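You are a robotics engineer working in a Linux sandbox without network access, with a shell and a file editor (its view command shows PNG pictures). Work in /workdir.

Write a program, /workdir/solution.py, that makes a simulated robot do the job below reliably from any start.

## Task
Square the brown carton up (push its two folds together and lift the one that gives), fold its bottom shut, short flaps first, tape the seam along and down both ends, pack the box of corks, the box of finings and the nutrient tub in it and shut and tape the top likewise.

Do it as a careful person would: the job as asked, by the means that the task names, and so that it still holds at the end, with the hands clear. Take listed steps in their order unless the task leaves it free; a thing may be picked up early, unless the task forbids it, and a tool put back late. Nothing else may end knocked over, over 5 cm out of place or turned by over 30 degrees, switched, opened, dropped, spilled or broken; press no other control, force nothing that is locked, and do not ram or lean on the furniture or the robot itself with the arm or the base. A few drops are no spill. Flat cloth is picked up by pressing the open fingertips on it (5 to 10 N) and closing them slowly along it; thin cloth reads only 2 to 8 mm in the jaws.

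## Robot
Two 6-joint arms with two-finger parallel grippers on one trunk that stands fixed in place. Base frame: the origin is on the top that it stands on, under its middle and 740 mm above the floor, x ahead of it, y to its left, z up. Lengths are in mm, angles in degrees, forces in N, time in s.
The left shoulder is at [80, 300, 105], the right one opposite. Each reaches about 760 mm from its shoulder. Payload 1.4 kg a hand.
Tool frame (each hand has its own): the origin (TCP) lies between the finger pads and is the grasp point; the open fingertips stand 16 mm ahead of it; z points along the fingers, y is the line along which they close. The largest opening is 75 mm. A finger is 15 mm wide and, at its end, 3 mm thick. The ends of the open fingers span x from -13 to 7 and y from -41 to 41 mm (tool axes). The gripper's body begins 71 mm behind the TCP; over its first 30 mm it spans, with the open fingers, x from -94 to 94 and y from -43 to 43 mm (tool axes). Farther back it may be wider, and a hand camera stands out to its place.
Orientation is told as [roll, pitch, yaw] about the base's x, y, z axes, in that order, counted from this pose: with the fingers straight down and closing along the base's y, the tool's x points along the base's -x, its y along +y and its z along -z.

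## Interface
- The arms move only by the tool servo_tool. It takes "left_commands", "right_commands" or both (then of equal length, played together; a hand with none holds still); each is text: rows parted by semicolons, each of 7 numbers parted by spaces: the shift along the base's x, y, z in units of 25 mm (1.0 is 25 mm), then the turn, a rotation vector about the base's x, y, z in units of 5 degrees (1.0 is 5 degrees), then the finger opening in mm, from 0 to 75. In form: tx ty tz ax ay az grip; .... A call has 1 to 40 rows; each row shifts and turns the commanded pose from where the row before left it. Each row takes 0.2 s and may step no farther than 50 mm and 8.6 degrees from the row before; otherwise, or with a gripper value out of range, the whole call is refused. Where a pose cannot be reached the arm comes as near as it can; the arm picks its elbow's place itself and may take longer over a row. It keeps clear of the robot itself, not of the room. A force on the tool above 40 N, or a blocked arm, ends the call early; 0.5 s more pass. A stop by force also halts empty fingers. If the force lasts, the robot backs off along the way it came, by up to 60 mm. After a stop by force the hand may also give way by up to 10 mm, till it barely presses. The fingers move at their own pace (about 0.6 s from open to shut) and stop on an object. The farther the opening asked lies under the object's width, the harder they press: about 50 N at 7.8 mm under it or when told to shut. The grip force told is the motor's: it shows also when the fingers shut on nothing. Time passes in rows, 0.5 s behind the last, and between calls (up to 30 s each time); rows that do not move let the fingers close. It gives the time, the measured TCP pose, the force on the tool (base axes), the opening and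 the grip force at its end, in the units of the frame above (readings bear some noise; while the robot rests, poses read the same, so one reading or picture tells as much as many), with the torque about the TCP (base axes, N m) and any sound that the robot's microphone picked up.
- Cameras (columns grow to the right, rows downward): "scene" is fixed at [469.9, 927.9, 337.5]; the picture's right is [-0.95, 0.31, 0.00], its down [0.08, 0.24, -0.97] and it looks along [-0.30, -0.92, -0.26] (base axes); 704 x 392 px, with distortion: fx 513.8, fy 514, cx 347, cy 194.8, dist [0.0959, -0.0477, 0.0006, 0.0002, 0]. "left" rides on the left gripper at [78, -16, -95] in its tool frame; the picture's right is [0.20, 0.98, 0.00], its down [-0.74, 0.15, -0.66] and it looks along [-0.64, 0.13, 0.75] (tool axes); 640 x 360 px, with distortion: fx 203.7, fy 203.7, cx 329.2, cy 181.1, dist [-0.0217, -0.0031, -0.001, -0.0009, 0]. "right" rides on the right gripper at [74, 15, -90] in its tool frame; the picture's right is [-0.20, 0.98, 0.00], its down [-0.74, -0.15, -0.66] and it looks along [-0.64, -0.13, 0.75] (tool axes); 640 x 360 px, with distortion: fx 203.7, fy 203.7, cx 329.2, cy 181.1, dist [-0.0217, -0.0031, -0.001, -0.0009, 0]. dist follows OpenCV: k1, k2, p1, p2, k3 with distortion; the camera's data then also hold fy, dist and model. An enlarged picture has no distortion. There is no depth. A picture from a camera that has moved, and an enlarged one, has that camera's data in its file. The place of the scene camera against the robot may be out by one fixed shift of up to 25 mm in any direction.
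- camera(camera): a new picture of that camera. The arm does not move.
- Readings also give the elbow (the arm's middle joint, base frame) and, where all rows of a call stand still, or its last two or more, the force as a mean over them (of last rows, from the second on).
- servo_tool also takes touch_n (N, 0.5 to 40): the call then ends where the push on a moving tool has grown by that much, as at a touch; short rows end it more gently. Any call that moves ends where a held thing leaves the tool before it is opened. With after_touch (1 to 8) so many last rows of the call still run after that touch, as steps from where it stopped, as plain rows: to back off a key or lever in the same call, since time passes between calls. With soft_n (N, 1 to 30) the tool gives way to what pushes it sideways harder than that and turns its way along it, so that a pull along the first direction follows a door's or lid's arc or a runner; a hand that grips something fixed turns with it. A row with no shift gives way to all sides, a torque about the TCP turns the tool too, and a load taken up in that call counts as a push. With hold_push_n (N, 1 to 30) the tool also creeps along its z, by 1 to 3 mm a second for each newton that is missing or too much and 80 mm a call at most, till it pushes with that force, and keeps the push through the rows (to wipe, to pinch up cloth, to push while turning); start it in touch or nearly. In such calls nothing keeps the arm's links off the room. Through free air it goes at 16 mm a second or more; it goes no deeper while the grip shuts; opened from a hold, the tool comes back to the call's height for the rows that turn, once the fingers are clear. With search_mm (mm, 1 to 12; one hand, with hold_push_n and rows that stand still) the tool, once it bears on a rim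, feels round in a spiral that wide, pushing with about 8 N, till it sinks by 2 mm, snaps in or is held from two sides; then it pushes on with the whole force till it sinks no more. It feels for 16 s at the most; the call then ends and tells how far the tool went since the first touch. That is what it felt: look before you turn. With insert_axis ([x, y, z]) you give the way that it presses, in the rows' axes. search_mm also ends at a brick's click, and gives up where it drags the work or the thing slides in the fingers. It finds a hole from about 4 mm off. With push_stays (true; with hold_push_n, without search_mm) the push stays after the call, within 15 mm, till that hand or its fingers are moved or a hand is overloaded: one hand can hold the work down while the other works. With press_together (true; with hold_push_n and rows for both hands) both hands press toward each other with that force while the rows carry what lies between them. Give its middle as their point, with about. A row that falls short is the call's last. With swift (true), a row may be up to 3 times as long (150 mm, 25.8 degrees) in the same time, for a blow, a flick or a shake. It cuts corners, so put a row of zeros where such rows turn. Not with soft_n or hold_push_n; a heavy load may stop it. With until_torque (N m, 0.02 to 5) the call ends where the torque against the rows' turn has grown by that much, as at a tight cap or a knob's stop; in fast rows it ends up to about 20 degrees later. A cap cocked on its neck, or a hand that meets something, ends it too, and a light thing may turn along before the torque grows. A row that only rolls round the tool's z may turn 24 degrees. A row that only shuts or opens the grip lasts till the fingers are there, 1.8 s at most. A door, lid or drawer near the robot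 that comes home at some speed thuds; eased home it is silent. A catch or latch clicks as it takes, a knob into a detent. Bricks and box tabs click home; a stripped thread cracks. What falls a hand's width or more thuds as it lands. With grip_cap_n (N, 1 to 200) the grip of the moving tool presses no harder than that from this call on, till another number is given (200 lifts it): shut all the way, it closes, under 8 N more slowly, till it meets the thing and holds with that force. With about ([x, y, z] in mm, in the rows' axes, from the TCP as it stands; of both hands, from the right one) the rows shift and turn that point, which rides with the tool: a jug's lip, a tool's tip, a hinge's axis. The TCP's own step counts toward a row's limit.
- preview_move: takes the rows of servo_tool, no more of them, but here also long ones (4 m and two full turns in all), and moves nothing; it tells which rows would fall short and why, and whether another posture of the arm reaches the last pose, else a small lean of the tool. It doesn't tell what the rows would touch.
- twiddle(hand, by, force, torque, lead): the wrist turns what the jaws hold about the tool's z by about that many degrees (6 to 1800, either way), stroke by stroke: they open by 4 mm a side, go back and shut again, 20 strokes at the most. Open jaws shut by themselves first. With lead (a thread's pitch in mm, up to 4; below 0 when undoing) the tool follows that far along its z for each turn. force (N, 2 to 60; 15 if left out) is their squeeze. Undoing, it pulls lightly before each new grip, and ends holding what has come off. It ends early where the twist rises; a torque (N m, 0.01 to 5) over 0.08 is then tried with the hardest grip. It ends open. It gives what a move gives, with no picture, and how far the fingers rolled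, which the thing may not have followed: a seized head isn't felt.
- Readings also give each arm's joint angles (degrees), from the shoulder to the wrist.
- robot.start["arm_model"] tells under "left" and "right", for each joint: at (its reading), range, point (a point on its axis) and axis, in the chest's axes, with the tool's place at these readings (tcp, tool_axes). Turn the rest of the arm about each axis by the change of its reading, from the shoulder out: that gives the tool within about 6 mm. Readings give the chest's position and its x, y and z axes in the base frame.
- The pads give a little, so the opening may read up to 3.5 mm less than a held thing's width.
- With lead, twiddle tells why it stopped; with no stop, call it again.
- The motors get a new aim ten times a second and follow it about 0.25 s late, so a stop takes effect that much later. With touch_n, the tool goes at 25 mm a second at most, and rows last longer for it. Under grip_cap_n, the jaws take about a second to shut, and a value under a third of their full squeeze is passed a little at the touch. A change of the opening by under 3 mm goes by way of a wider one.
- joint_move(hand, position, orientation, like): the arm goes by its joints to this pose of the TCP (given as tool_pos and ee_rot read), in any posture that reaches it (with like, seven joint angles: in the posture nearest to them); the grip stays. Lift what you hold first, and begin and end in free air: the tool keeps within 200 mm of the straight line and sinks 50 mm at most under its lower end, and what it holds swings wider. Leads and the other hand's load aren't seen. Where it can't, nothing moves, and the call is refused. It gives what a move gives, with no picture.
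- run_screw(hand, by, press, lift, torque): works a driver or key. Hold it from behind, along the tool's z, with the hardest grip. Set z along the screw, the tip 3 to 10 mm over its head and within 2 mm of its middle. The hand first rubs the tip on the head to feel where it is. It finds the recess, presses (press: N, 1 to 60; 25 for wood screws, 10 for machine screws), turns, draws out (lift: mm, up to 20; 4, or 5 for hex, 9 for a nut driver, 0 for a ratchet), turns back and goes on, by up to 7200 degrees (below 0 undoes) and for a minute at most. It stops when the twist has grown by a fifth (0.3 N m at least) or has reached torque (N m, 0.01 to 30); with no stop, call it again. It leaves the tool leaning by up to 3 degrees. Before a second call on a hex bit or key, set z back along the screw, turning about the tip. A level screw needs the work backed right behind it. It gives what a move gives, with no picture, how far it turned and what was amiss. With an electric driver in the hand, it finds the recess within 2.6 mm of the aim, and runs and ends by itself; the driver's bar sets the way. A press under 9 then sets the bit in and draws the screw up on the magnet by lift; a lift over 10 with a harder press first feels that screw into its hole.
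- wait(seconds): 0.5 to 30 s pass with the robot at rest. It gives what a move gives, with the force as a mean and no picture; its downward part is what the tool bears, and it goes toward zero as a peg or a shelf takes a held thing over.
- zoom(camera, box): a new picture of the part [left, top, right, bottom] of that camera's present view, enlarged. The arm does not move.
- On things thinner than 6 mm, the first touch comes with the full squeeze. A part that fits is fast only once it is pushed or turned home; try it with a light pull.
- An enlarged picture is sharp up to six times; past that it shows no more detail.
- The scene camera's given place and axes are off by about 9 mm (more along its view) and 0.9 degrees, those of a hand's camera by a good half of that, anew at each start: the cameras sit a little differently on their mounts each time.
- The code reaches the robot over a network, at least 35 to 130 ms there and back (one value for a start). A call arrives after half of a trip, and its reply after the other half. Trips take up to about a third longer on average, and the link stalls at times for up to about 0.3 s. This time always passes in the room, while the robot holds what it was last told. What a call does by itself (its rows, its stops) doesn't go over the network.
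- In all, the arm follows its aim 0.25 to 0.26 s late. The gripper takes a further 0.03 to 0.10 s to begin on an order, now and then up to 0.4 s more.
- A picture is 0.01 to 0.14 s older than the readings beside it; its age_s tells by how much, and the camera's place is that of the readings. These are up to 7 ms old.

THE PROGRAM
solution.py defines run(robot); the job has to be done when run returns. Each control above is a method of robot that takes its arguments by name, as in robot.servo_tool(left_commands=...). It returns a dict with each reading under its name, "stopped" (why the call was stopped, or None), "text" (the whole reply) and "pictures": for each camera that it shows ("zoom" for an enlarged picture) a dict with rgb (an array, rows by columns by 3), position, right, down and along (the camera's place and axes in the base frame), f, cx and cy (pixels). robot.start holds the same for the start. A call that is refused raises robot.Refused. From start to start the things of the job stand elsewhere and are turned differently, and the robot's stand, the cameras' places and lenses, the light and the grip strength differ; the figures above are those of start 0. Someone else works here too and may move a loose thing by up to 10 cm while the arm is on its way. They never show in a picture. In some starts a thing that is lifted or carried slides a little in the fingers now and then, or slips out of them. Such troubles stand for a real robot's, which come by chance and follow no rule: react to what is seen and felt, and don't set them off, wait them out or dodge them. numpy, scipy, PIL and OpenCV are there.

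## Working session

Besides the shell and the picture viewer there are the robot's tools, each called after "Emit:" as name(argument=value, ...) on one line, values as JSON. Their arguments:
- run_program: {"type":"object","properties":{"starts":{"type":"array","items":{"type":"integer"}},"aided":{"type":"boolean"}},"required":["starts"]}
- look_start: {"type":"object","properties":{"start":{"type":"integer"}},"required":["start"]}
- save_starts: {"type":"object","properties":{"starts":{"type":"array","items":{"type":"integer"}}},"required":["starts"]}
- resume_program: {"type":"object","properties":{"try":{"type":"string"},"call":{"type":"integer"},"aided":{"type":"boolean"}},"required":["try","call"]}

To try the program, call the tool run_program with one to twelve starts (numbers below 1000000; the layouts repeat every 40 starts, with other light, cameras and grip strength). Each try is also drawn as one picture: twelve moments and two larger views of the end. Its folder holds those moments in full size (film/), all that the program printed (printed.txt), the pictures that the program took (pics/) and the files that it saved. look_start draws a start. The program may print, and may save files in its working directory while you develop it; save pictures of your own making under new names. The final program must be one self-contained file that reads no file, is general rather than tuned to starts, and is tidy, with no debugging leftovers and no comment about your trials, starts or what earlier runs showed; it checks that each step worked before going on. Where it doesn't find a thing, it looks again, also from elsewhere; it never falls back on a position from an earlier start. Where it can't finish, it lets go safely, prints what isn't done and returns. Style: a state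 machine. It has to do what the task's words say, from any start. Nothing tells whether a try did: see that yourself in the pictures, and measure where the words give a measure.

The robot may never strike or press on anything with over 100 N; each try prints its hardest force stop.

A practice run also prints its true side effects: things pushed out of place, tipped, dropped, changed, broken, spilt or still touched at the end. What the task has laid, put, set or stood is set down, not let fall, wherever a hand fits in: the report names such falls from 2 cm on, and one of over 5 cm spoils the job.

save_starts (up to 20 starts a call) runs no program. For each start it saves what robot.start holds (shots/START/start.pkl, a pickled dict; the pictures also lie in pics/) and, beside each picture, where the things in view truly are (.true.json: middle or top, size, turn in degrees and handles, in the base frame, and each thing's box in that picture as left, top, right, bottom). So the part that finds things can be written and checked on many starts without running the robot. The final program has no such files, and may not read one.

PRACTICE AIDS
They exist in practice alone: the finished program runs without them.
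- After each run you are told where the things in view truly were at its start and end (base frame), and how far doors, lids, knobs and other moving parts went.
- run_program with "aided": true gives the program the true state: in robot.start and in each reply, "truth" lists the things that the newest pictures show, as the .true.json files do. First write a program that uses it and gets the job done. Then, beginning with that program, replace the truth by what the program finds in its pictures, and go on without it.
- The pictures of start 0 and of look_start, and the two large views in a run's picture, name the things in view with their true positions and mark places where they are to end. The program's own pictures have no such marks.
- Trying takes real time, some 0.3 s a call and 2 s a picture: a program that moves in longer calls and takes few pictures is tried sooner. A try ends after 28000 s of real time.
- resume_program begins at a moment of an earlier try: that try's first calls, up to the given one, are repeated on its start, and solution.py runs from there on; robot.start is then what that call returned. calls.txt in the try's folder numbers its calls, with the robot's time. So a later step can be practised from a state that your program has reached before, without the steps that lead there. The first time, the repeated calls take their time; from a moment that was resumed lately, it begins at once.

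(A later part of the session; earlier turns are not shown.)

```bash
cd /workdir && cat dev/dev.py && cat build.py && cat dry.py
```

```text
# ======================= DEV ONLY =======================
import pickle, time, traceback, copy, sys, io
np.set_printoptions(precision=1, suppress=True, linewidth=200)
class D: entered=[]; key=ZERO; n=0; T={}; t=0; views=[]; states={}; track=[]; scene=None; state=''; job=None; looks=[]
def log(*a):
    with open('log.txt','a') as f: print(*a,file=f)
I=lambda v: ' '.join('%d'%round(x) for x in v)
_CL=('Job','Body','Arm','Frame','Sight','View','Roller'); _NT=('Box','Goal','Grasp','Flaps','Match','Shape')
class _P(pickle.Pickler):
    def persistent_id(s,o):
        if isinstance(o,type) and o.__name__ in _CL+_NT: return o.__name__
        if D.job and o is D.job.body.robot: return 'robot'
class _U(pickle.Unpickler):
    def persistent_load(s,k): return None if k=='robot' else globals().get(k,D)
def dumps(o): f=io.BytesIO(); _P(f).dump(o); return f.getvalue()
def loads(b): return _U(io.BytesIO(b)).load()
def truths(r): return {t['name'].replace('brown carton ',''):t for t in r.get('truth') or []}
def key(r): return vec(*(r['left_tool_pos'] if 'left_tool_pos' in r else list(r['pictures'].values())[0]['position']))
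_call=Body.call
def call(s,control,**k):
    D.n+=1; r=_call(s,control,**k); D.key=key(r); D.last=truths(r); D.T.update(D.last); D.t=r.get('time',D.t); D.r=r if 'left_tool_pos' in r else D.r
    for l in r['text'].split('\n'):
        if not l.startswith(('time','left_','right_','chest','taken','stops so far','left joints allow','right joints allow','heard')) and 'times; it has' not in l and l.strip(): log('   >>',l[:250])
    return r
Body.call=call
def angles(T):
    o=[]
    for n,t in sorted(T.items()):
        if n=='back wall' or n=='right wall' and 'left wall' in T: continue
        if 'now' in t and abs(t['now'])>1.5: o.append(''.join(w[0] for w in n.split()[:2])+'=%d'%t['now'])
    try:
        p,R,a,c=truth_pose(T); o.append('C(%s) y%d'%(I(c if abs(R[2,0])>.5 else p),wrap(bearing(R[:,1]),180) if abs(R[2,0])>.5 else bearing(R[:,0])))
    except Exception: pass
    return ' '.join(o)
_play=Body.play
def play(s,paths,hold=0,**k):
    f=sys._getframe(1)
    while f.f_code.co_name in ('go','go_both','go_one','move','face','to','ease','approach_carton','pinch_flap'): f=f.f_back
    tag='%s:%d'%(f.f_code.co_name,f.f_lineno)
    n=max(map(len,paths.values()))
    (X,r1),(Z,r2)=[a.balls(np.array([paths[a][min(i,len(paths[a])-1)][0] for i in range(n)]) if a in paths else a.q) for a in s.arms]
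    d=(norm(X[:,:,None]-Z[:,None],axis=-1)-r1[:,None]-r2).min(); w=' NEAR!%d'%d if d<5 else ''
    for a,path in paths.items():
        Q=np.array([x[0] for x in path]); M=np.minimum(Q-JOINT_MIN,JOINT_MAX-Q)
        if M.min()<2: w+=' IK!%s j%d %d'%(a.name[0],M.min(0).argmin()+1,M.min())
        B,r=a.balls(Q); z=(B[...,2]-r)[:,r>15].min()
        if z<4 and not a.held: w+=' LOW!%s%d'%(a.name[0],z)
        for name,box in list(s.obstacles.items())+list(enumerate(FURNITURE))[2:]:
            g=(box.distance(B)-r).min()
            if name not in('carton','destination') and g<3 and f.f_code.co_name not in ('pick','fetch_gun','settle','set_aside','lay_gun'): w+=' HIT!%s %s %d'%(a.name[0],name,g)
        g=(Box(a.shoulder+a.errors[BASE_SHIFT]+(5,0,-45),vec(110,90,170),np.eye(3)).distance(B)-r)[:,11:].min()
        if g<25: w+=' OWN!%s %d'%(a.name[0],g)
    try: _play(s,paths,hold,**k)
    finally:
        o=[]
        for a in s.arms:
            if a in paths:
                p,R=a.pose(); x=p+R@a.contact
                o.append('%s(%s) e(%s) r(%s) w%.1f'%(a.name[0].upper(),I(x),I(x-a.p-a.R@a.contact),I(turn_of(R@a.R.T)),a.width)+(' F(%s) f(%s)'%(I(a.force),I(D.r[a.name+'_wrist_force'])) if norm(a.force) else ''))
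            if a in paths: D.track.append((tag,a.name,a.q,a.measured,a.drift,a.force,a.mass,a.inverse(*a.aim),a.weight_torque(a.q),paths[a][-1][0]-paths[a][max(-2,-len(paths[a]))][0],hold))
        log(' ',D.n,tag,*o,'|',angles(D.last),' '.join(l[7:] for l in D.r.get('text','').split('\n') if l.startswith('heard')),w); keep()
def keep(): D.states[D.n]=dumps((D.job,D.state,{k:v for k,v in D.T.items() if k in ITEMS or k in ('red tape gun','packing board')},D.scene,{'key':D.key,**{k:v for k,v in D.r.items() if k not in ('pictures','truth','key','text','arm_model')}}))
Body.play=play
_vinit=View.__init__
def vinit(v,*a):
    _vinit(v,*a); v.truth=D.last; v.n=D.n; v.state=D.state; D.views.append(v)
View.__init__=vinit
def _spy(name,fmt):
    f=globals()[name]
    def g(*a,**k):
        t=time.time(); r=f(*a,**k); log('    #',name,fmt(r,*a,**k),'s%.2f'%D.score,'%ds'%(time.time()-t)); return r
    globals()[name]=g
_sure=sure
def sure(m,l,n): D.score=m.score; return _sure(m,l,n)
D.score=0
def _fc(r,views,**k):
    for v in views: v.found=r.frame
    return '(%s) y%.1f o%d f(%s)'%(I(r.frame.origin),r.frame.yaw,r.opening,I(r.flaps))
if 'STOP' in globals():
    _spy('find_carton',_fc); _spy('find_flat',_fc); _spy('find_gun',lambda r,*a:'(%s) y%.1f'%(I(r.origin),r.yaw))
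    _spy('find_item',lambda r,v,name,*a,**k:'%s (%s) y%d t%d'%(name,I(r.centre),bearing(r.R[:,0]),np.degrees(np.arccos(min(1,abs(r.R[2,2]))))))
    _spy('fit_held_gun',lambda r,*a:I(r[0]+r[1]@GUN_ROLLER)); _spy('bare_spots',lambda r,*a:r); _spy('contents',lambda r,*a:r); _spy('carton_stays',lambda r,*a:r)
def shot(job):
    c=D.scene
    if not SHOTS or c is None or job.carton is None: return
    d=job.body.obstacles['destination'].centre-c['position']; z=d@c['along']; u=c['cx']+c['f']*d@c['right']/z; v=c['cy']+c['f']*d@c['down']/z; w=min(350,c['f']*350/z); h=w*392/704
    u=np.clip(u,w,704-w); v=np.clip(v,h,392-h)
    r=job.body.call('zoom',camera='scene',box=[int(u-w),int(v-h),int(u+w),int(v+h)])
    if 'zoom' in r['pictures']:
        im=np.ascontiguousarray(np.array(r['pictures']['zoom']['rgb'],np.uint8)[...,::-1]); cv2.putText(im,'%d %s'%(D.n,D.state),(5,25),0,.9,(0,255,255),2); cv2.imwrite('z%04d.jpg'%D.n,im)
def flush():
    V=[]
    for v in D.views:
        w=View.__new__(View); w.__dict__={k:x for k,x in v.__dict__.items() if k not in('clear','tones','edges')}; w.rgb=cv2.imencode('.png',v.rgb)[1]; V.append(w)
    open('data.pkl','wb').write(dumps(dict(views=V,states=D.states,track=D.track,arms=D.job.body.arms,looks=D.looks)))
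_enter=Job.enter
def enter(s,state):
    D.state=state.__name__
    if D.state.startswith('check') or D.state in ('recover','seek_gun','return_gun','fold_top_longs'): shot(s)
    keep(); D.entered.append(D.state); log('==',D.n,D.state,'t=%d'%D.t,'real %d'%(time.time()-D.t0))
    if D.state==STOP or len(D.entered)>MAXSTATES or s.troubles>MAXTROUBLES: raise KeyboardInterrupt
    return _enter(s,state)
Job.enter=enter
def truth_pose(T):
    a=T['left wall']['now'] if 'left wall' in T else T['right wall']['now'] if 'right wall' in T else 180-T['back wall']['now']
    d=vec(0,cos(a),sin(a)); n=vec(0,sin(a),-cos(a)); o=vec(0,0,2); M={'front':ZERO,'left':o+vec(0,-110,0)+75*d-2*n,'right':o+vec(0,110,0)+75*d+2*n,'back':2*o+150*d}; X=[]; Y=[]
    for k,t in T.items():
        w=k.split()
        if k=='brown carton': X.append(M['front']); Y.append(t['centre'])
        elif k=='inside': X.append(vec(44.5,0,77)); Y.append(t['top'])
        elif w[-1]=='wall': X.append(M[w[0]]); Y.append(t['centre'])
        elif w[-1]=='flap': X.append(M[w[0]]+vec((47 if w[0] in('left','right') else 50.5)*(1 if w[1]=='bottom' else -1),0,0)); Y.append(t['pivot'])
    X=vec(*X); Y=vec(*Y); assert np.linalg.svd(X-X.mean(0))[1][1]>10
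    R=Rotation.align_vectors(Y-Y.mean(0),X-X.mean(0))[0].as_matrix(); p=Y.mean(0)-R@X.mean(0)
    return p,R,a,p+R@(o+75*d)
def merged(views):
    T={}
    for v in views: T.update(v.truth)
    return T
class Truth:
    def board(s,views): t=merged(views)['packing board']; return Box(vec(*t['centre']),vec(*t['size']),rot_z(t['yaw']))
    def item(s,name,views,guess=None):
        t=merged(views).get(name) or D.T[name]; R=rot_z(t['yaw'])
        if t['tilt']>60: R=R@rot_x(90)
        return Box(vec(*t['centre']),ITEMS[name],R)
    def gun(s,views,guess=None): t=merged(views).get('red tape gun') or D.T['red tape gun']; return Frame(t['centre'],t['yaw'])
    def lying(s,views,guess=None,opening=0): p,R,a,c=truth_pose(merged(views)); return Frame((*p[:2],12),bearing(R[:,0])),a
    def erect(s,views,guess,shut=False):
        T=merged(views); p,R,a,c=truth_pose(T); F=Frame((*c[:2],guess.origin[2]),guess.yaw+wrap(bearing(R[:,1])-guess.yaw,180)); fl={}
        for k,t in T.items():
            if k.endswith('flap') and t['pivot'][2]>c[2]:
                x,y,_=F.local(vec(*t['pivot'])); fl[('far' if x>0 else 'near') if abs(x)>abs(y) else 'left' if y>0 else 'right']=t['now']
        log('   erect',I(F.origin),'%.1f'%F.yaw,'z%d a%d'%(c[2],a),fl); return F,fl
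def run(robot):
    global print
    import builtins
    def print(*a): builtins.print(*a); log('PRINT!',*a)
    D.t0=time.time(); D.r=robot.start; D.last=truths(robot.start); D.T.update(D.last)
    if RESUME:
        def gap(r):
            x=loads(r[1]); k=x[4].get('key',x[3]['position']); return norm(vec(*k)-key(robot.start))
        n,blob,other=min(RESUME,key=gap)
        job,name,T,D.scene,D.r=loads(blob); D.n=n; D.T.update(T); job.body.robot=robot; D.job=job; D.key=key(robot.start)
        for k,v in Job(type('R',(),{'start':D.r})).__dict__.items(): job.__dict__.setdefault(k,v)
        first=getattr(job,other or name)
    else:
        D.job=job=Job(robot); D.scene={k:v for k,v in robot.start['pictures']['scene'].items() if k!='rgb'}; first=job.survey
    if RESUME: job.survey=lambda: first
    try: job.run()
    except KeyboardInterrupt: print('STOPPED at',D.state)
    except Exception as e:
        log('CRASH!',traceback.format_exc()[-1200:]); print('CRASH in',D.state,repr(e)); D.state+='!'; shot(job)
    flush()
#!/usr/bin/env python3
"""build.py [final] [truth=a,b|all] [resume=RUN:CALL[:state]] [stop=state] [shots=0] [extra=file]"""
import sys,glob,pickle,io
o=dict(a.split('=') if '=' in a else (a,1) for a in sys.argv[1:])
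src=''.join(open(f).read() for f in sorted(glob.glob('/workdir/p/*.py')))
if 'final' not in o:
    tr=o.get('truth',''); tr=['board','item','gun','lying','erect'] if tr=='all' else [x for x in tr.split(',') if x]
    dev=open('/workdir/dev/dev.py').read(); res=None
    if 'resume' in o:
        G=dict(TRUTH=[]); exec(src+dev,G); res=[]
        for r in o['resume'].split(','):
            r=r.split(':'); res.append((int(r[1]),G['loads'](open('/workdir/runs/%s/data.pkl'%r[0],'rb').read())['states'][int(r[1])],r[2] if len(r)>2 else None))
    src+='\n\nTRUTH=%r; STOP=%r; SHOTS=%s; MAXSTATES=%s; MAXTROUBLES=%s\nRESUME=%r\n'%(tr,o.get('stop'),o.get('shots',1),o.get('max',100),o.get('troubles',6),res)+dev+(open(o['extra']).read() if 'extra' in o else '')
open(o.get('out','/workdir/solution.py'),'w').write(src); compile(src,'solution.py','exec')
# kinematic dry run of solution.py on a start: arms go exactly where told, things are where expected
import os,pickle,sys,json
sys.path.insert(0,'/workdir'); os.chdir('/workdir'); from tr import things
s=sys.argv[1]; T={k.replace('brown carton ',''):v for k,v in things(s).items()}
src=open('/workdir/solution.py').read(); os.makedirs('/tmp/dry%s'%s,exist_ok=True); os.chdir('/tmp/dry%s'%s); open('log.txt','w'); exec(compile(src,'/workdir/solution.py','exec'))
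st=pickle.load(open('/workdir/shots/%s/start.pkl'%s,'rb')); st.update(text='',stopped=None)
class Fake:
    Refused=KeyError; start=st
    def __getattr__(s,n): return lambda **k: st
def read(a,r,_read=Arm.read):
    if not hasattr(a,'q'): return _read(a,r)
    a.measured=a.q
    if a.grip>0: a.width=a.grip
    elif not a.held:
        a.width=2; j=D.job
        for n,b in j.items.items():
            if b.distance(a.p)<3: a.width=b.size[np.abs(a.R[:,1]@b.R).argmax()] if n!=TUB else 50
        if norm(j.gun(*GUN_GRASP)-a.p)<9: a.width=22
Arm.read=read; calibrate=lambda *a: True; flush=keep=lambda:0; Body.pictures=lambda *a:[]
class V: truth=T
T.setdefault('packing board',dict(centre=[335,-13,6],size=[860,330,12],yaw=89)); bc=T['packing board']['centre']
T.setdefault('red tape gun',dict(centre=[bc[0],bc[1]+313,41],yaw=-176))
for n in ITEMS: T.setdefault(n,dict(centre=[170,bc[1]-300,40],yaw=80,tilt=0))
rng=np.random.default_rng(int(s)); J=float(sys.argv[2]) if len(sys.argv)>2 else 0
jit=lambda F: Frame(F.origin+J*vec(*rng.uniform(-10,10,2),0),F.yaw+J*rng.uniform(-4,4))
find_board=lambda v: Truth().board([V]); find_item=lambda v,name,floors: Truth().item(name,[V]); find_gun=lambda v: D.job.gun or Truth().gun([V])
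find_flat=lambda v: Carton(*Truth().lying([V]),OPEN); fit_item=lambda v,n,b,d: Match(1,b); fit_level=lambda s,v,f,r: Match(1,(*f.origin[:2],f.yaw))
fit_held_gun=lambda v,a: D.job.gun_in_hand; carton_stays=lambda *a: True; contents=lambda *a: ITEMS; bare_spots=lambda *a: 0
def find_carton(v,frames):
    c=D.job.destination
    if D.entered[-2]=='fold_bottom_shorts' or D.state=='bend_far_flap': c=c._replace(flaps=SHORTS_IN)
    return c._replace(frame=jit(c.frame)) if D.state=='check_carton' else c
if os.path.exists('/workdir/seen/%s.pkl'%s): SEEN=loads(open('/workdir/seen/%s.pkl'%s,'rb').read()); find_item=lambda v,name,floors: SEEN[name]
import builtins
run(Fake()); L=open('log.txt').read().split('\n')
builtins.print(s,'calls',D.n,D.state,'; '.join(l.split()[1]+l.split('|')[1].rstrip() for l in L if '!' in l and '|' in l)[:1500])
if 'CRASH' in ''.join(L[-6:]): builtins.print('\n'.join(L[-14:]))
```

```bash
cd /workdir && cat p/1_geometry.py p/2_arms.py
```

```text
"""Erects a flat carton, tapes its bottom, packs three things into it and tapes its top.

Lengths are in mm, angles in degrees and forces in N, all in the robot's base frame.
"""
import contextlib
import itertools
from collections import namedtuple
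from functools import cached_property, lru_cache, partial

import cv2
import numpy as np
from scipy.spatial.transform import Rotation

# --------------------------------------------------------------------------------------------
# Geometry
# --------------------------------------------------------------------------------------------

norm = np.linalg.norm


class Trouble(Exception):
    """A step did not go as planned."""


def vec(*values):
    return np.array(values, float)


def unit(v):
    return v / norm(v, axis=-1, keepdims=True)


def cos(angle):
    return np.cos(np.radians(angle))


def sin(angle):
    return np.sin(np.radians(angle))


def wrap(angle, period=360):
    return (angle + period / 2) % period - period / 2


def bearing(v):
    return np.degrees(np.arctan2(v[1], v[0]))


def rot(turn):
    """Matrix of a rotation vector."""
    return Rotation.from_rotvec(np.radians(turn)).as_matrix()


def turn_of(R):
    """Rotation vector of a matrix."""
    return np.degrees(Rotation.from_matrix(R).as_rotvec())


def rot_x(a):
    return vec((1, 0, 0), (0, cos(a), -sin(a)), (0, sin(a), cos(a)))


def rot_y(a):
    return vec((cos(a), 0, sin(a)), (0, 1, 0), (-sin(a), 0, cos(a)))


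def rot_z(a):
    return vec((cos(a), -sin(a), 0), (sin(a), cos(a), 0), (0, 0, 1))


ZERO = vec(0, 0, 0)
UP = vec(0, 0, 1)
TOOL_AHEAD = rot_y(90)
FINGERTIP = vec(0, 0, 15)

# A goal for a hand: TCP, tool axes, finger opening and the force that the hand is to exert.
# A place, axes or opening of None stay as they are.
Goal = namedtuple('Goal', 'p R grip force', defaults=(None, None, None, ZERO))


def tool(heading, pitch, roll=0):
    """Tool axes with the fingers along a heading, pitched down and rolled about themselves."""
    return rot_z(heading) @ rot_y(pitch) @ rot_x(roll) @ TOOL_AHEAD


def tip(p, R, grip=None, force=ZERO):
    """The goal that puts the fingertips at p."""
    return Goal(p - R @ FINGERTIP, R, grip, force)


class Frame:
    """A level frame. Calling it turns its coordinates into those of the base."""

    def __init__(self, origin, yaw):
        self.origin, self.yaw, self.R = vec(*origin), yaw, rot_z(yaw)

    def __call__(self, x, y, z):
        return self.origin + self.R @ vec(x, y, z)

    def along(self, x, y, z):
        return self.R @ vec(x, y, z)

    def local(self, points):
        return (points - self.origin) @ self.R

    def toward(self, other, share):
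        return Frame(self.origin + (other.origin - self.origin) * share,
                     self.yaw + wrap(other.yaw - self.yaw) * share)

    def near(self, other, distance, angle):
        return (norm((other.origin - self.origin)[:2]) < distance
                and abs(wrap(other.yaw - self.yaw)) < angle)


class Box(namedtuple('Box', 'centre size R')):
    """A cuboid, for the shape of a thing or for room that the arms keep out of."""

    def distance(self, points):
        d = np.abs((points - self.centre) @ self.R) - self.size / 2
        return norm(np.maximum(d, 0), axis=-1) + np.minimum(d.max(-1), 0)

    def points(self, count=2):
        grid = vec(*itertools.product(np.linspace(-.5, .5, count), repeat=3))
        return self.centre + grid * self.size @ self.R.T

    def placed(self, origin, R):
        return Box(origin + R @ self.centre, self.size, R @ self.R)

    def hides(self, points, eye):
        start, ray = (points - self.centre) @ self.R, (eye - points) @ self.R + 1e-9
        half = (self.size / 2 - .2) * np.sign(ray)
        return np.maximum(((-half - start) / ray).max(-1), 0) < np.minimum(((half - start) / ray).min(-1), 1)


# --------------------------------------------------------------------------------------------
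# The arms
# --------------------------------------------------------------------------------------------

JOINT_MIN = vec(-148, -88, -75, -88, -88, -118)
JOINT_MAX = vec(148, 118, 85, 88, 88, 118)
STIFFNESS = vec(80, 80, 80, 10, 10, 10)        # N m per radian
FLEX = vec(0, .04, .07, .15, .2, 0)            # unread give, degrees per N m
PLAY = vec(0, .04, .03, .05, .18, 0)           # unread backlash, degrees
FRICTION = vec(.4, .22, .28, .65, 1.1, 1.1)    # lag behind the command, degrees
LOAD_FRICTION = vec(.11, .11, .11, .3, .3, .3)  # further lag, degrees per N m
SAG = vec(0, 0, .22, 0, 0, 0)
LEVER = vec(7, 7, 6, 5.8, 5.8, 5.8)            # rough travel of the hand, mm per degree
CAMERA_MOUNT = {'left': (vec(78, -16, -95.5), rot([-34.38, -28.08, 74.67])),
                'right': (vec(78, 16, -95), rot([-29.48, -36.15, 96.78]))}
PAD = vec(0, 0, 12)

# The errors of one arm's model, as they lie in one vector.
OFFSETS, CAMERA_SHIFT, CAMERA_TURN = slice(0, 6), slice(6, 9), slice(9, 12)
BASE_SHIFT, MORE_FLEX, MORE_PLAY, ERRORS = slice(12, 15), slice(15, 21), slice(21, 27), 27

BOARD_TOP = 12
FURNITURE = [Box(vec(0, 0, BOARD_TOP - 500), vec(4000, 4000, 1000), np.eye(3)),
             Box(vec(-650, 0, 0), vec(1000, 4000, 4000), np.eye(3)),
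             Box(vec(0, 0, 20), vec(96, 96, 40), np.eye(3)),
             Box(vec(0, 0, 50), vec(70, 70, 100), np.eye(3)),
             Box(vec(-15, 0, 400), vec(70, 44, 1000), np.eye(3))]


class Arm:
    """Kinematics of one soft arm, and what it has been told so far."""

    def __init__(self, name, reading):
        self.name = name
        self.side = 1 if name == 'left' else -1
        self.shoulder = vec(60, 300 * self.side, 105)
        self.errors = np.zeros(ERRORS)
        self.grip = 75
        self.let_go()
        self.read(reading)
        self.restart()

    def let_go(self):
        self.contact = PAD          # where the hand's force acts, in the tool frame
        self.mass, self.mass_centre = 0, ZERO
        self.held = []              # balls that cover what the hand carries

    def read(self, reading):
        q = reading[self.name + '_joint angles']
        self.measured = vec(-self.side * q[0], q[1], q[3] - 90, q[4],
                            self.side * (q[5] - 90), -self.side * q[6])
        self.width = reading[self.name + '_gripper_width']

    def restart(self):
        """Takes the place where the arm rests for the place where it is meant to be."""
        self.q = self.measured
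        self.p, self.R = self.pose()
        self.aim = self.chain(self.q)[:2]
        self.force = ZERO
        self.drift = np.zeros(6)    # the way that each joint has moved last
        self.trim = np.zeros(6)

    def chain(self, q):
        """TCP, tool axes, and a point and an axis of each joint, by the nominal model."""
        p, R, points, axes = self.shoulder, np.eye(3), [], []
        links = ((0, 0, 0), (20, 0, 0), (0, 0, 264), (245, 0, 60), (74, 0, 0), (0, 0, 0))
        for angle, link, axis in zip(q, links, (2, 1, 1, 1, 2, 0)):
            p = p + R @ link
            R = R @ (rot_x, rot_y, rot_z)[axis](angle)
            points.append(p)
            axes.append(R[:, axis])
        return p + R @ (166.3, 0, -44), R @ TOOL_AHEAD, np.array(points), np.array(axes)

    def inverse(self, p, R):
        wrist = p - R @ (44, 0, 166.3) - self.shoulder
        swing = bearing(wrist)
        M = rot_z(-swing) @ R
        pitch = np.arctan2(-M[2, 2], M[0, 2])
        out = np.hypot(wrist[0], wrist[1]) - 20 - 74 * np.cos(pitch)
        up = wrist[2] + 74 * np.sin(pitch)
        upper, fore = 264, np.hypot(245, 60)
        bend = np.arccos(np.clip((out**2 + up**2 - upper**2 - fore**2) / (2 * upper * fore), -1, 1))
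        lift = np.arctan2(out, up) - np.arctan2(fore * np.sin(bend), upper + fore * np.cos(bend))
        elbow = bend - np.arctan2(245, 60)
        return np.r_[swing, np.degrees([lift, elbow, pitch - lift - elbow,
                                        np.arcsin(np.clip(M[1, 2], -1, 1)),
                                        np.arctan2(M[1, 0], M[1, 1])])]

    def weight_torque(self, q):
        """Torque on each joint that bears the arm's own weight, N m."""
        _, R, P, axes = self.chain(q)
        centres = vec((P[1] + P[2]) / 2, (P[2] + P[3]) / 2, .25 * P[3] + .75 * P[4] + 45 * axes[4],
                      P[4] + 5 * R[:, 2], P[4] + 75 * R[:, 2])
        beyond = np.arange(1, 6) >= np.arange(6)[:, None]
        moment = np.einsum('jm,jmk->jk', beyond * vec(1.47, .98, .47, .4, .75), centres - P[:, None])
        return .00981 * (moment[:, 0] * axes[:, 1] - moment[:, 1] * axes[:, 0])

    def unread(self, q, errors):
        """How far the joints truly stand from their readings."""
        torque = self.weight_torque(q)
        return (errors[OFFSETS] + (FLEX + errors[MORE_FLEX]) * torque
                + (PLAY + errors[MORE_PLAY]) * np.tanh(torque / .1))

    def pose(self, q=None, errors=None):
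        """True TCP and tool axes at some joint readings, by default the present ones."""
        q = self.measured if q is None else q
        errors = self.errors if errors is None else errors
        p, R = self.chain(q + self.unread(q, errors))[:2]
        return p + errors[BASE_SHIFT], R

    def where(self, point=FINGERTIP):
        p, R = self.pose()
        return p + R @ point

    def mount(self, errors=None):
        errors = self.errors if errors is None else errors
        p, R = CAMERA_MOUNT[self.name]
        return p + errors[CAMERA_SHIFT], rot(errors[CAMERA_TURN]) @ R

    def camera_pose(self, q=None, errors=None):
        (p, R), (place, axes) = self.pose(q, errors), self.mount(errors)
        return p + R @ place, R @ axes

    def joints_for(self, p, R):
        """Joint readings for a true pose, and their least distance from a limit."""
        q = self.inverse(p - self.errors[BASE_SHIFT], R)
        q = q - self.unread(q, self.errors)
        return q, min((q - JOINT_MIN).min(), (JOINT_MAX - q).min())

    def leaning(self, place, R, point=ZERO, grip=None, force=ZERO):
        """The goal with a point of the tool at a place, leant outward as far as reach demands."""
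        axis = unit(np.cross(place - self.shoulder, UP))
        for angle in range(0, 60, 2):
            leant = rot(angle * axis) @ R
            if self.joints_for(place - leant @ point, leant)[1] > 6:
                break
        return Goal(place - leant @ point, leant, grip, force)

    def above(self, goal, height):
        return self.leaning(goal.p + height * UP, goal.R, grip=goal.grip)

    def aim_for(self, q, force):
        """The pose to command so that the soft joints get to q and exert a force there."""
        self.drift = np.clip(self.drift + (q - self.q) / .25, -1, 1)
        self.q = q
        p, R, points, axes = self.chain(q)

        def torque_of(point, push):
            return (np.cross(p + R @ point - points, push) * axes).sum(1) / 1000

        # The robot takes itself for blocked where its command lies too far beyond the hand.
        pushing = torque_of(self.contact, force)
        give = norm(self.chain(q + np.degrees(pushing / STIFFNESS))[0] - p)
        pushing *= 29 / max(29, give - 5 * norm(force))
        torque = pushing + torque_of(self.mass_centre, 9.81 * self.mass * UP)
        lag = FRICTION + LOAD_FRICTION * np.abs(self.weight_torque(q) - torque)
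        q = q + np.degrees(torque / STIFFNESS) + FLEX * torque + self.drift * lag - SAG + self.trim
        return self.chain(np.clip(q, JOINT_MIN + .5, JOINT_MAX - .5))[:2]

    def balls(self, Q):
        """Centres (postures x balls x 3) and radii of balls that cover the arm and its load."""
        Q = np.atleast_2d(Q) + self.errors[OFFSETS]
        centres, radii = [], []

        def turn(joint, axis):
            return rot(np.outer(Q[:, joint], np.eye(3)[axis]))

        def cover(balls):
            balls = vec(*balls)
            centres.append(p[:, None] + np.einsum('nij,kj->nki', R, balls[:, :3]))
            radii.append(balls[:, 3])

        R = turn(0, 2)
        p, R = self.shoulder + self.errors[BASE_SHIFT] + R @ (20, 0, 0), R @ turn(1, 1)
        cover([(0, 0, z, 38) for z in (110, 160, 210, 264)])
        p, R = p + R @ (0, 0, 264), R @ turn(2, 1)
        cover([(x, 0, 60, 36) for x in (45, 95, 145, 195, 245)])
        p, R = p + R @ (245, 0, 60), R @ turn(3, 1)
        cover([(74, 0, 60, 42), (35, 0, 35, 35)])
        p, R = p + R @ (74, 0, 0), R @ turn(4, 2) @ turn(5, 0)
        cover([(x, 0, 0, 34) for x in (-10, 30, 65)])
        p, R = p + R @ (166.3, 0, -44), R @ TOOL_AHEAD
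        jaw, slide, stalk = self.grip / 2, 25 + .375 * self.grip, -16 * self.side
        finger = ((0, jaw, 10, 6), (-4, jaw + 2, -3, 7), (-16, jaw + 2, -6, 7), (-4, jaw + 5, -17, 10),
                  (-26, jaw + 5, -18, 10), (-10, jaw + 10, -35, 17), (-40, jaw + 10, -35, 17),
                  (-75, jaw + 12, -50, 18), (-10, slide, -62, 20), (-45, slide, -62, 20),
                  (-76, slide, -62, 20))
        cover([(x, side * y, z, r) for side in (1, -1) for x, y, z, r in finger]
              + [(-10, 0, -65, 20), (-76, 0, -65, 20), (88, stalk, -105, 19),
                 (55, stalk, -108, 10), (25, stalk, -108, 10)] + self.held)
        return np.concatenate(centres, 1), np.concatenate(radii)


class Body:
    """Moves both arms: along given ways, with forces, or round what is in the room."""

    def __init__(self, robot):
        self.robot = robot
        self.left, self.right = self.arms = Arm('left', robot.start), Arm('right', robot.start)
        self.obstacles = {}
        self.last_sound = ''

    def other(self, arm):
        return self.right if arm is self.left else self.left

    def call(self, control, **arguments):
        try:
            reply = getattr(self.robot, control)(**arguments)
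        except self.robot.Refused as refusal:
            raise Trouble(f'{control} was refused: {refusal}') from refusal
        if 'left_tool_pos' in reply:
            for arm in self.arms:
                arm.read(reply)
        for line in reply['text'].splitlines():
            if line.startswith('heard'):
                self.last_sound = line.split()[-1]
        return reply

    def wait(self, seconds):
        self.call('wait', seconds=seconds)

    def play(self, paths, hold=0, **options):
        """Runs the arms through lists of (joints, opening, force), one row for each."""
        count = max(len(path) for path in paths.values()) + hold
        rows = {arm: [] for arm in paths}
        for i in range(count):
            steps = {}
            for arm, path in paths.items():
                q, grip, force = path[min(i, len(path) - 1)]
                (p0, R0), (p, R) = arm.aim, arm.aim_for(q, force)
                steps[arm] = (p - p0) / 25, turn_of(R @ R0.T) / 5, grip
                arm.aim = p, R
            parts = 1 + int(max(max(norm(s) / 1.95, norm(t) / 1.7) for s, t, _ in steps.values()))
            for arm, (shift, turn, grip) in steps.items():
                row = ' '.join(f'{v:.5f}' for v in (*shift / parts, *turn / parts, grip))
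                rows[arm] += [row] * parts
        for i in range(0, max(map(len, rows.values())), 40):
            commands = {arm.name + '_commands': ';'.join(rows[arm][i:i + 40]) for arm in paths}
            reply = self.call('servo_tool', **commands, **options)
            if reply['stopped'] or 'out of reach' in reply['text']:
                self.take_stock(paths)
                raise Trouble(f"a move ended early ({reply['stopped'] or 'out of reach'})")

    def take_stock(self, stopped):
        """A stop resets the commands of both hands; one that had no part in it presses on."""
        for arm in self.arms:
            task = Goal(arm.p, arm.R, arm.grip, arm.force)
            arm.restart()
            angles = Rotation.from_matrix(arm.aim[1] @ rot_y(180)).as_euler('xyz', degrees=True)
            self.call('joint_move', hand=arm.name, position=arm.aim[0].tolist(), orientation=angles.tolist())
            if arm not in stopped and task.force.any():
                self.go_one(arm, task)

    def settle(self, arm):
        """Nudges the joints against their friction till the hand is where it is meant to be."""
        for _ in range(4):
            if norm(arm.pose()[0] - arm.p) < 2.5:
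                break
            miss = np.clip(arm.q - arm.measured, -1, 1)
            arm.trim = arm.trim + miss * (miss * arm.drift > .8 * abs(miss))
            arm.drift = np.clip(arm.drift + miss / .1, -1, 1)
            self.play({arm: [(arm.q, arm.grip, arm.force)]})

    def go(self, left=None, right=None, step=25, turn_step=6, **options):
        """Takes each hand straight through its goal or list of goals, both in time together."""
        ways = {arm: way if isinstance(way, list) else [way]
                for arm, way in zip(self.arms, (left, right)) if way is not None}
        paths = {arm: [] for arm in ways}
        last = {arm: Goal(arm.p, arm.R, arm.grip, arm.force) for arm in ways}
        for k in range(max(map(len, ways.values()))):
            legs, count = {}, 1
            for arm, way in ways.items():
                a = last[arm]
                b = last[arm] = Goal(*(old if new is None else new
                                       for old, new in zip(a, way[min(k, len(way) - 1)])))
                legs[arm] = a, b, turn_of(b.R @ a.R.T)
                count = max(count, norm(b.p - a.p) / step, norm(legs[arm][2]) / turn_step,
                            norm(b.force - a.force) / 3)
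            for arm, (a, b, turn) in legs.items():
                for t in np.linspace(0, 1, int(count + 1.999))[1:]:
                    q, margin = arm.joints_for(a.p + (b.p - a.p) * t, rot(turn * t) @ a.R)
                    if margin < -10:
                        raise Trouble(f'the {arm.name} hand cannot reach {b.p.round()}')
                    paths[arm].append((q, b.grip, a.force + (b.force - a.force) * t))
        for arm, goal in last.items():
            arm.p, arm.R, arm.grip, arm.force = goal
        self.play(paths, **options)

    def go_both(self, pairs, **options):
        self.go([left for left, _ in pairs], [right for _, right in pairs], **options)

    def go_one(self, arm, way, **options):
        self.go(**{arm.name: way}, **options)

    def clearance(self, arm, Q, ignore=(), table=True):
        """For each posture, the least gap between the arm and anything else."""
        X, radii = arm.balls(Q)
        Z, other_radii = self.other(arm).balls(self.other(arm).q)
        boxes = FURNITURE[0 if table else 1:] + [
            box for name, box in self.obstacles.items() if name not in ignore]
        gap = np.min([box.distance(X) for box in boxes], 0)
        gap = np.minimum(gap, (norm(X[:, :, None] - Z[0], axis=-1) - other_radii).min(-1) - 15)
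        hand, upper_arm = X[:, 11:], X[:, None, :4]
        mounting = Box(arm.shoulder + arm.errors[BASE_SHIFT] + (5, 0, -45), vec(110, 90, 170), np.eye(3))
        own = np.minimum(mounting.distance(hand), norm(hand[:, :, None] - upper_arm, axis=-1).min(-1) - 38)
        gap[:, 11:] = np.minimum(gap[:, 11:], own + 5)
        return (gap - radii).min(1)

    def route(self, arm, end):
        """Postures between which the joints can run straight without meeting anything."""
        start = arm.q
        at_start, at_end = self.clearance(arm, [start, end]) - 3

        def span(a, b):
            return norm((a - b) * LEVER, axis=-1)

        def free(a, b):
            Q = np.linspace(a, b, int(span(a, b) / 18) + 2)
            needed = np.minimum(at_start + .1 * span(Q, start), at_end + .1 * span(Q, end))
            return (self.clearance(arm, Q) > np.minimum(22, needed)).all()

        if free(start, end):
            return [start, end]
        chance = np.random.default_rng(0)
        stops = (start + (end - start) * chance.uniform(0, 1, (400, 1)).round(1)
                 + chance.normal(0, 1, (400, 6)) * chance.uniform(3, 35, (400, 1)))
        stops = np.clip(stops, (-100, -50, -65, -80, -75, -110), (100, 99, 77, 80, 75, 110))
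        stops = stops[self.clearance(arm, stops) > 22]
        firsts, lasts = [], []
        for stop in stops[np.argsort(span(stops, start) + span(stops, end))][:150]:
            is_first, is_last = free(start, stop), free(stop, end)
            if is_first and is_last:
                return [start, stop, end]
            firsts += [stop] * int(is_first)
            lasts += [stop] * int(is_last)
            for a, b in ([(stop, b) for b in lasts[:6] if is_first]
                         + [(a, stop) for a in firsts[:6] if is_last]):
                if free(a, b):
                    return [start, a, b, end]
        raise Trouble(f'there is no free way for the {arm.name} arm')

    def move(self, arm, goal):
        """Takes a hand through free air to a goal, round whatever is in its way."""
        end, margin = arm.joints_for(goal.p, goal.R)
        if margin < -5:
            raise Trouble(f'the {arm.name} hand cannot reach {goal.p.round()}')
        arm.grip = arm.grip if goal.grip is None else goal.grip
        stops, path = self.route(arm, end), []
        for a, b in zip(stops, stops[1:]):
            path += list(np.linspace(a, b, int(norm((b - a) * LEVER) / 45) + 2)[:-1])
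        path += [end + (path[-1] - end) * share for share in (.45, .15, .04, 0)]
        arm.p, arm.R, arm.force, arm.trim = goal.p, goal.R, ZERO, np.zeros(6)
        self.play({arm: [(q, arm.grip, ZERO) for q in path[1:]]})

    def pictures(self, *arms):
        self.wait(.5)
        return [View(self.call('camera', camera=arm.name)['pictures'][arm.name], arm, self.other(arm))
                for arm in arms]

    def face(self, arm, eye, target):
        """Brings a hand's camera to or near a place, with a target in the free part of its view."""
        arm.grip = arm.grip if arm.held else 75
        place, axes = arm.mount()
        for spread in (20, 50, 100):
            options = []
            for shift, aside, roll in itertools.product(
                    np.random.default_rng(0).normal(0, spread, (12, 3)), (0, -15, 15, -35, 35), range(0, 360, 15)):
                sight = unit(target - eye - shift)
                R = (tool(bearing(sight), -np.degrees(np.arcsin(sight[2])), roll)
                     @ rot_y(aside) @ rot_x(-12) @ axes.T)
                goal = Goal(eye + shift - R @ place, R)
                q, margin = arm.joints_for(goal.p, R)
                if margin > 5 and abs(q[4]) < 75:
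                    options.append((norm(shift) + abs(aside) + .06 * norm((q - arm.q) * LEVER), q, goal))
            for _, q, goal in sorted(options, key=lambda option: option[0]):
                if self.clearance(arm, q)[0] > 25:
                    return self.move(arm, goal)
        raise Trouble(f'the {arm.name} camera cannot be brought to {eye.round()}')
```

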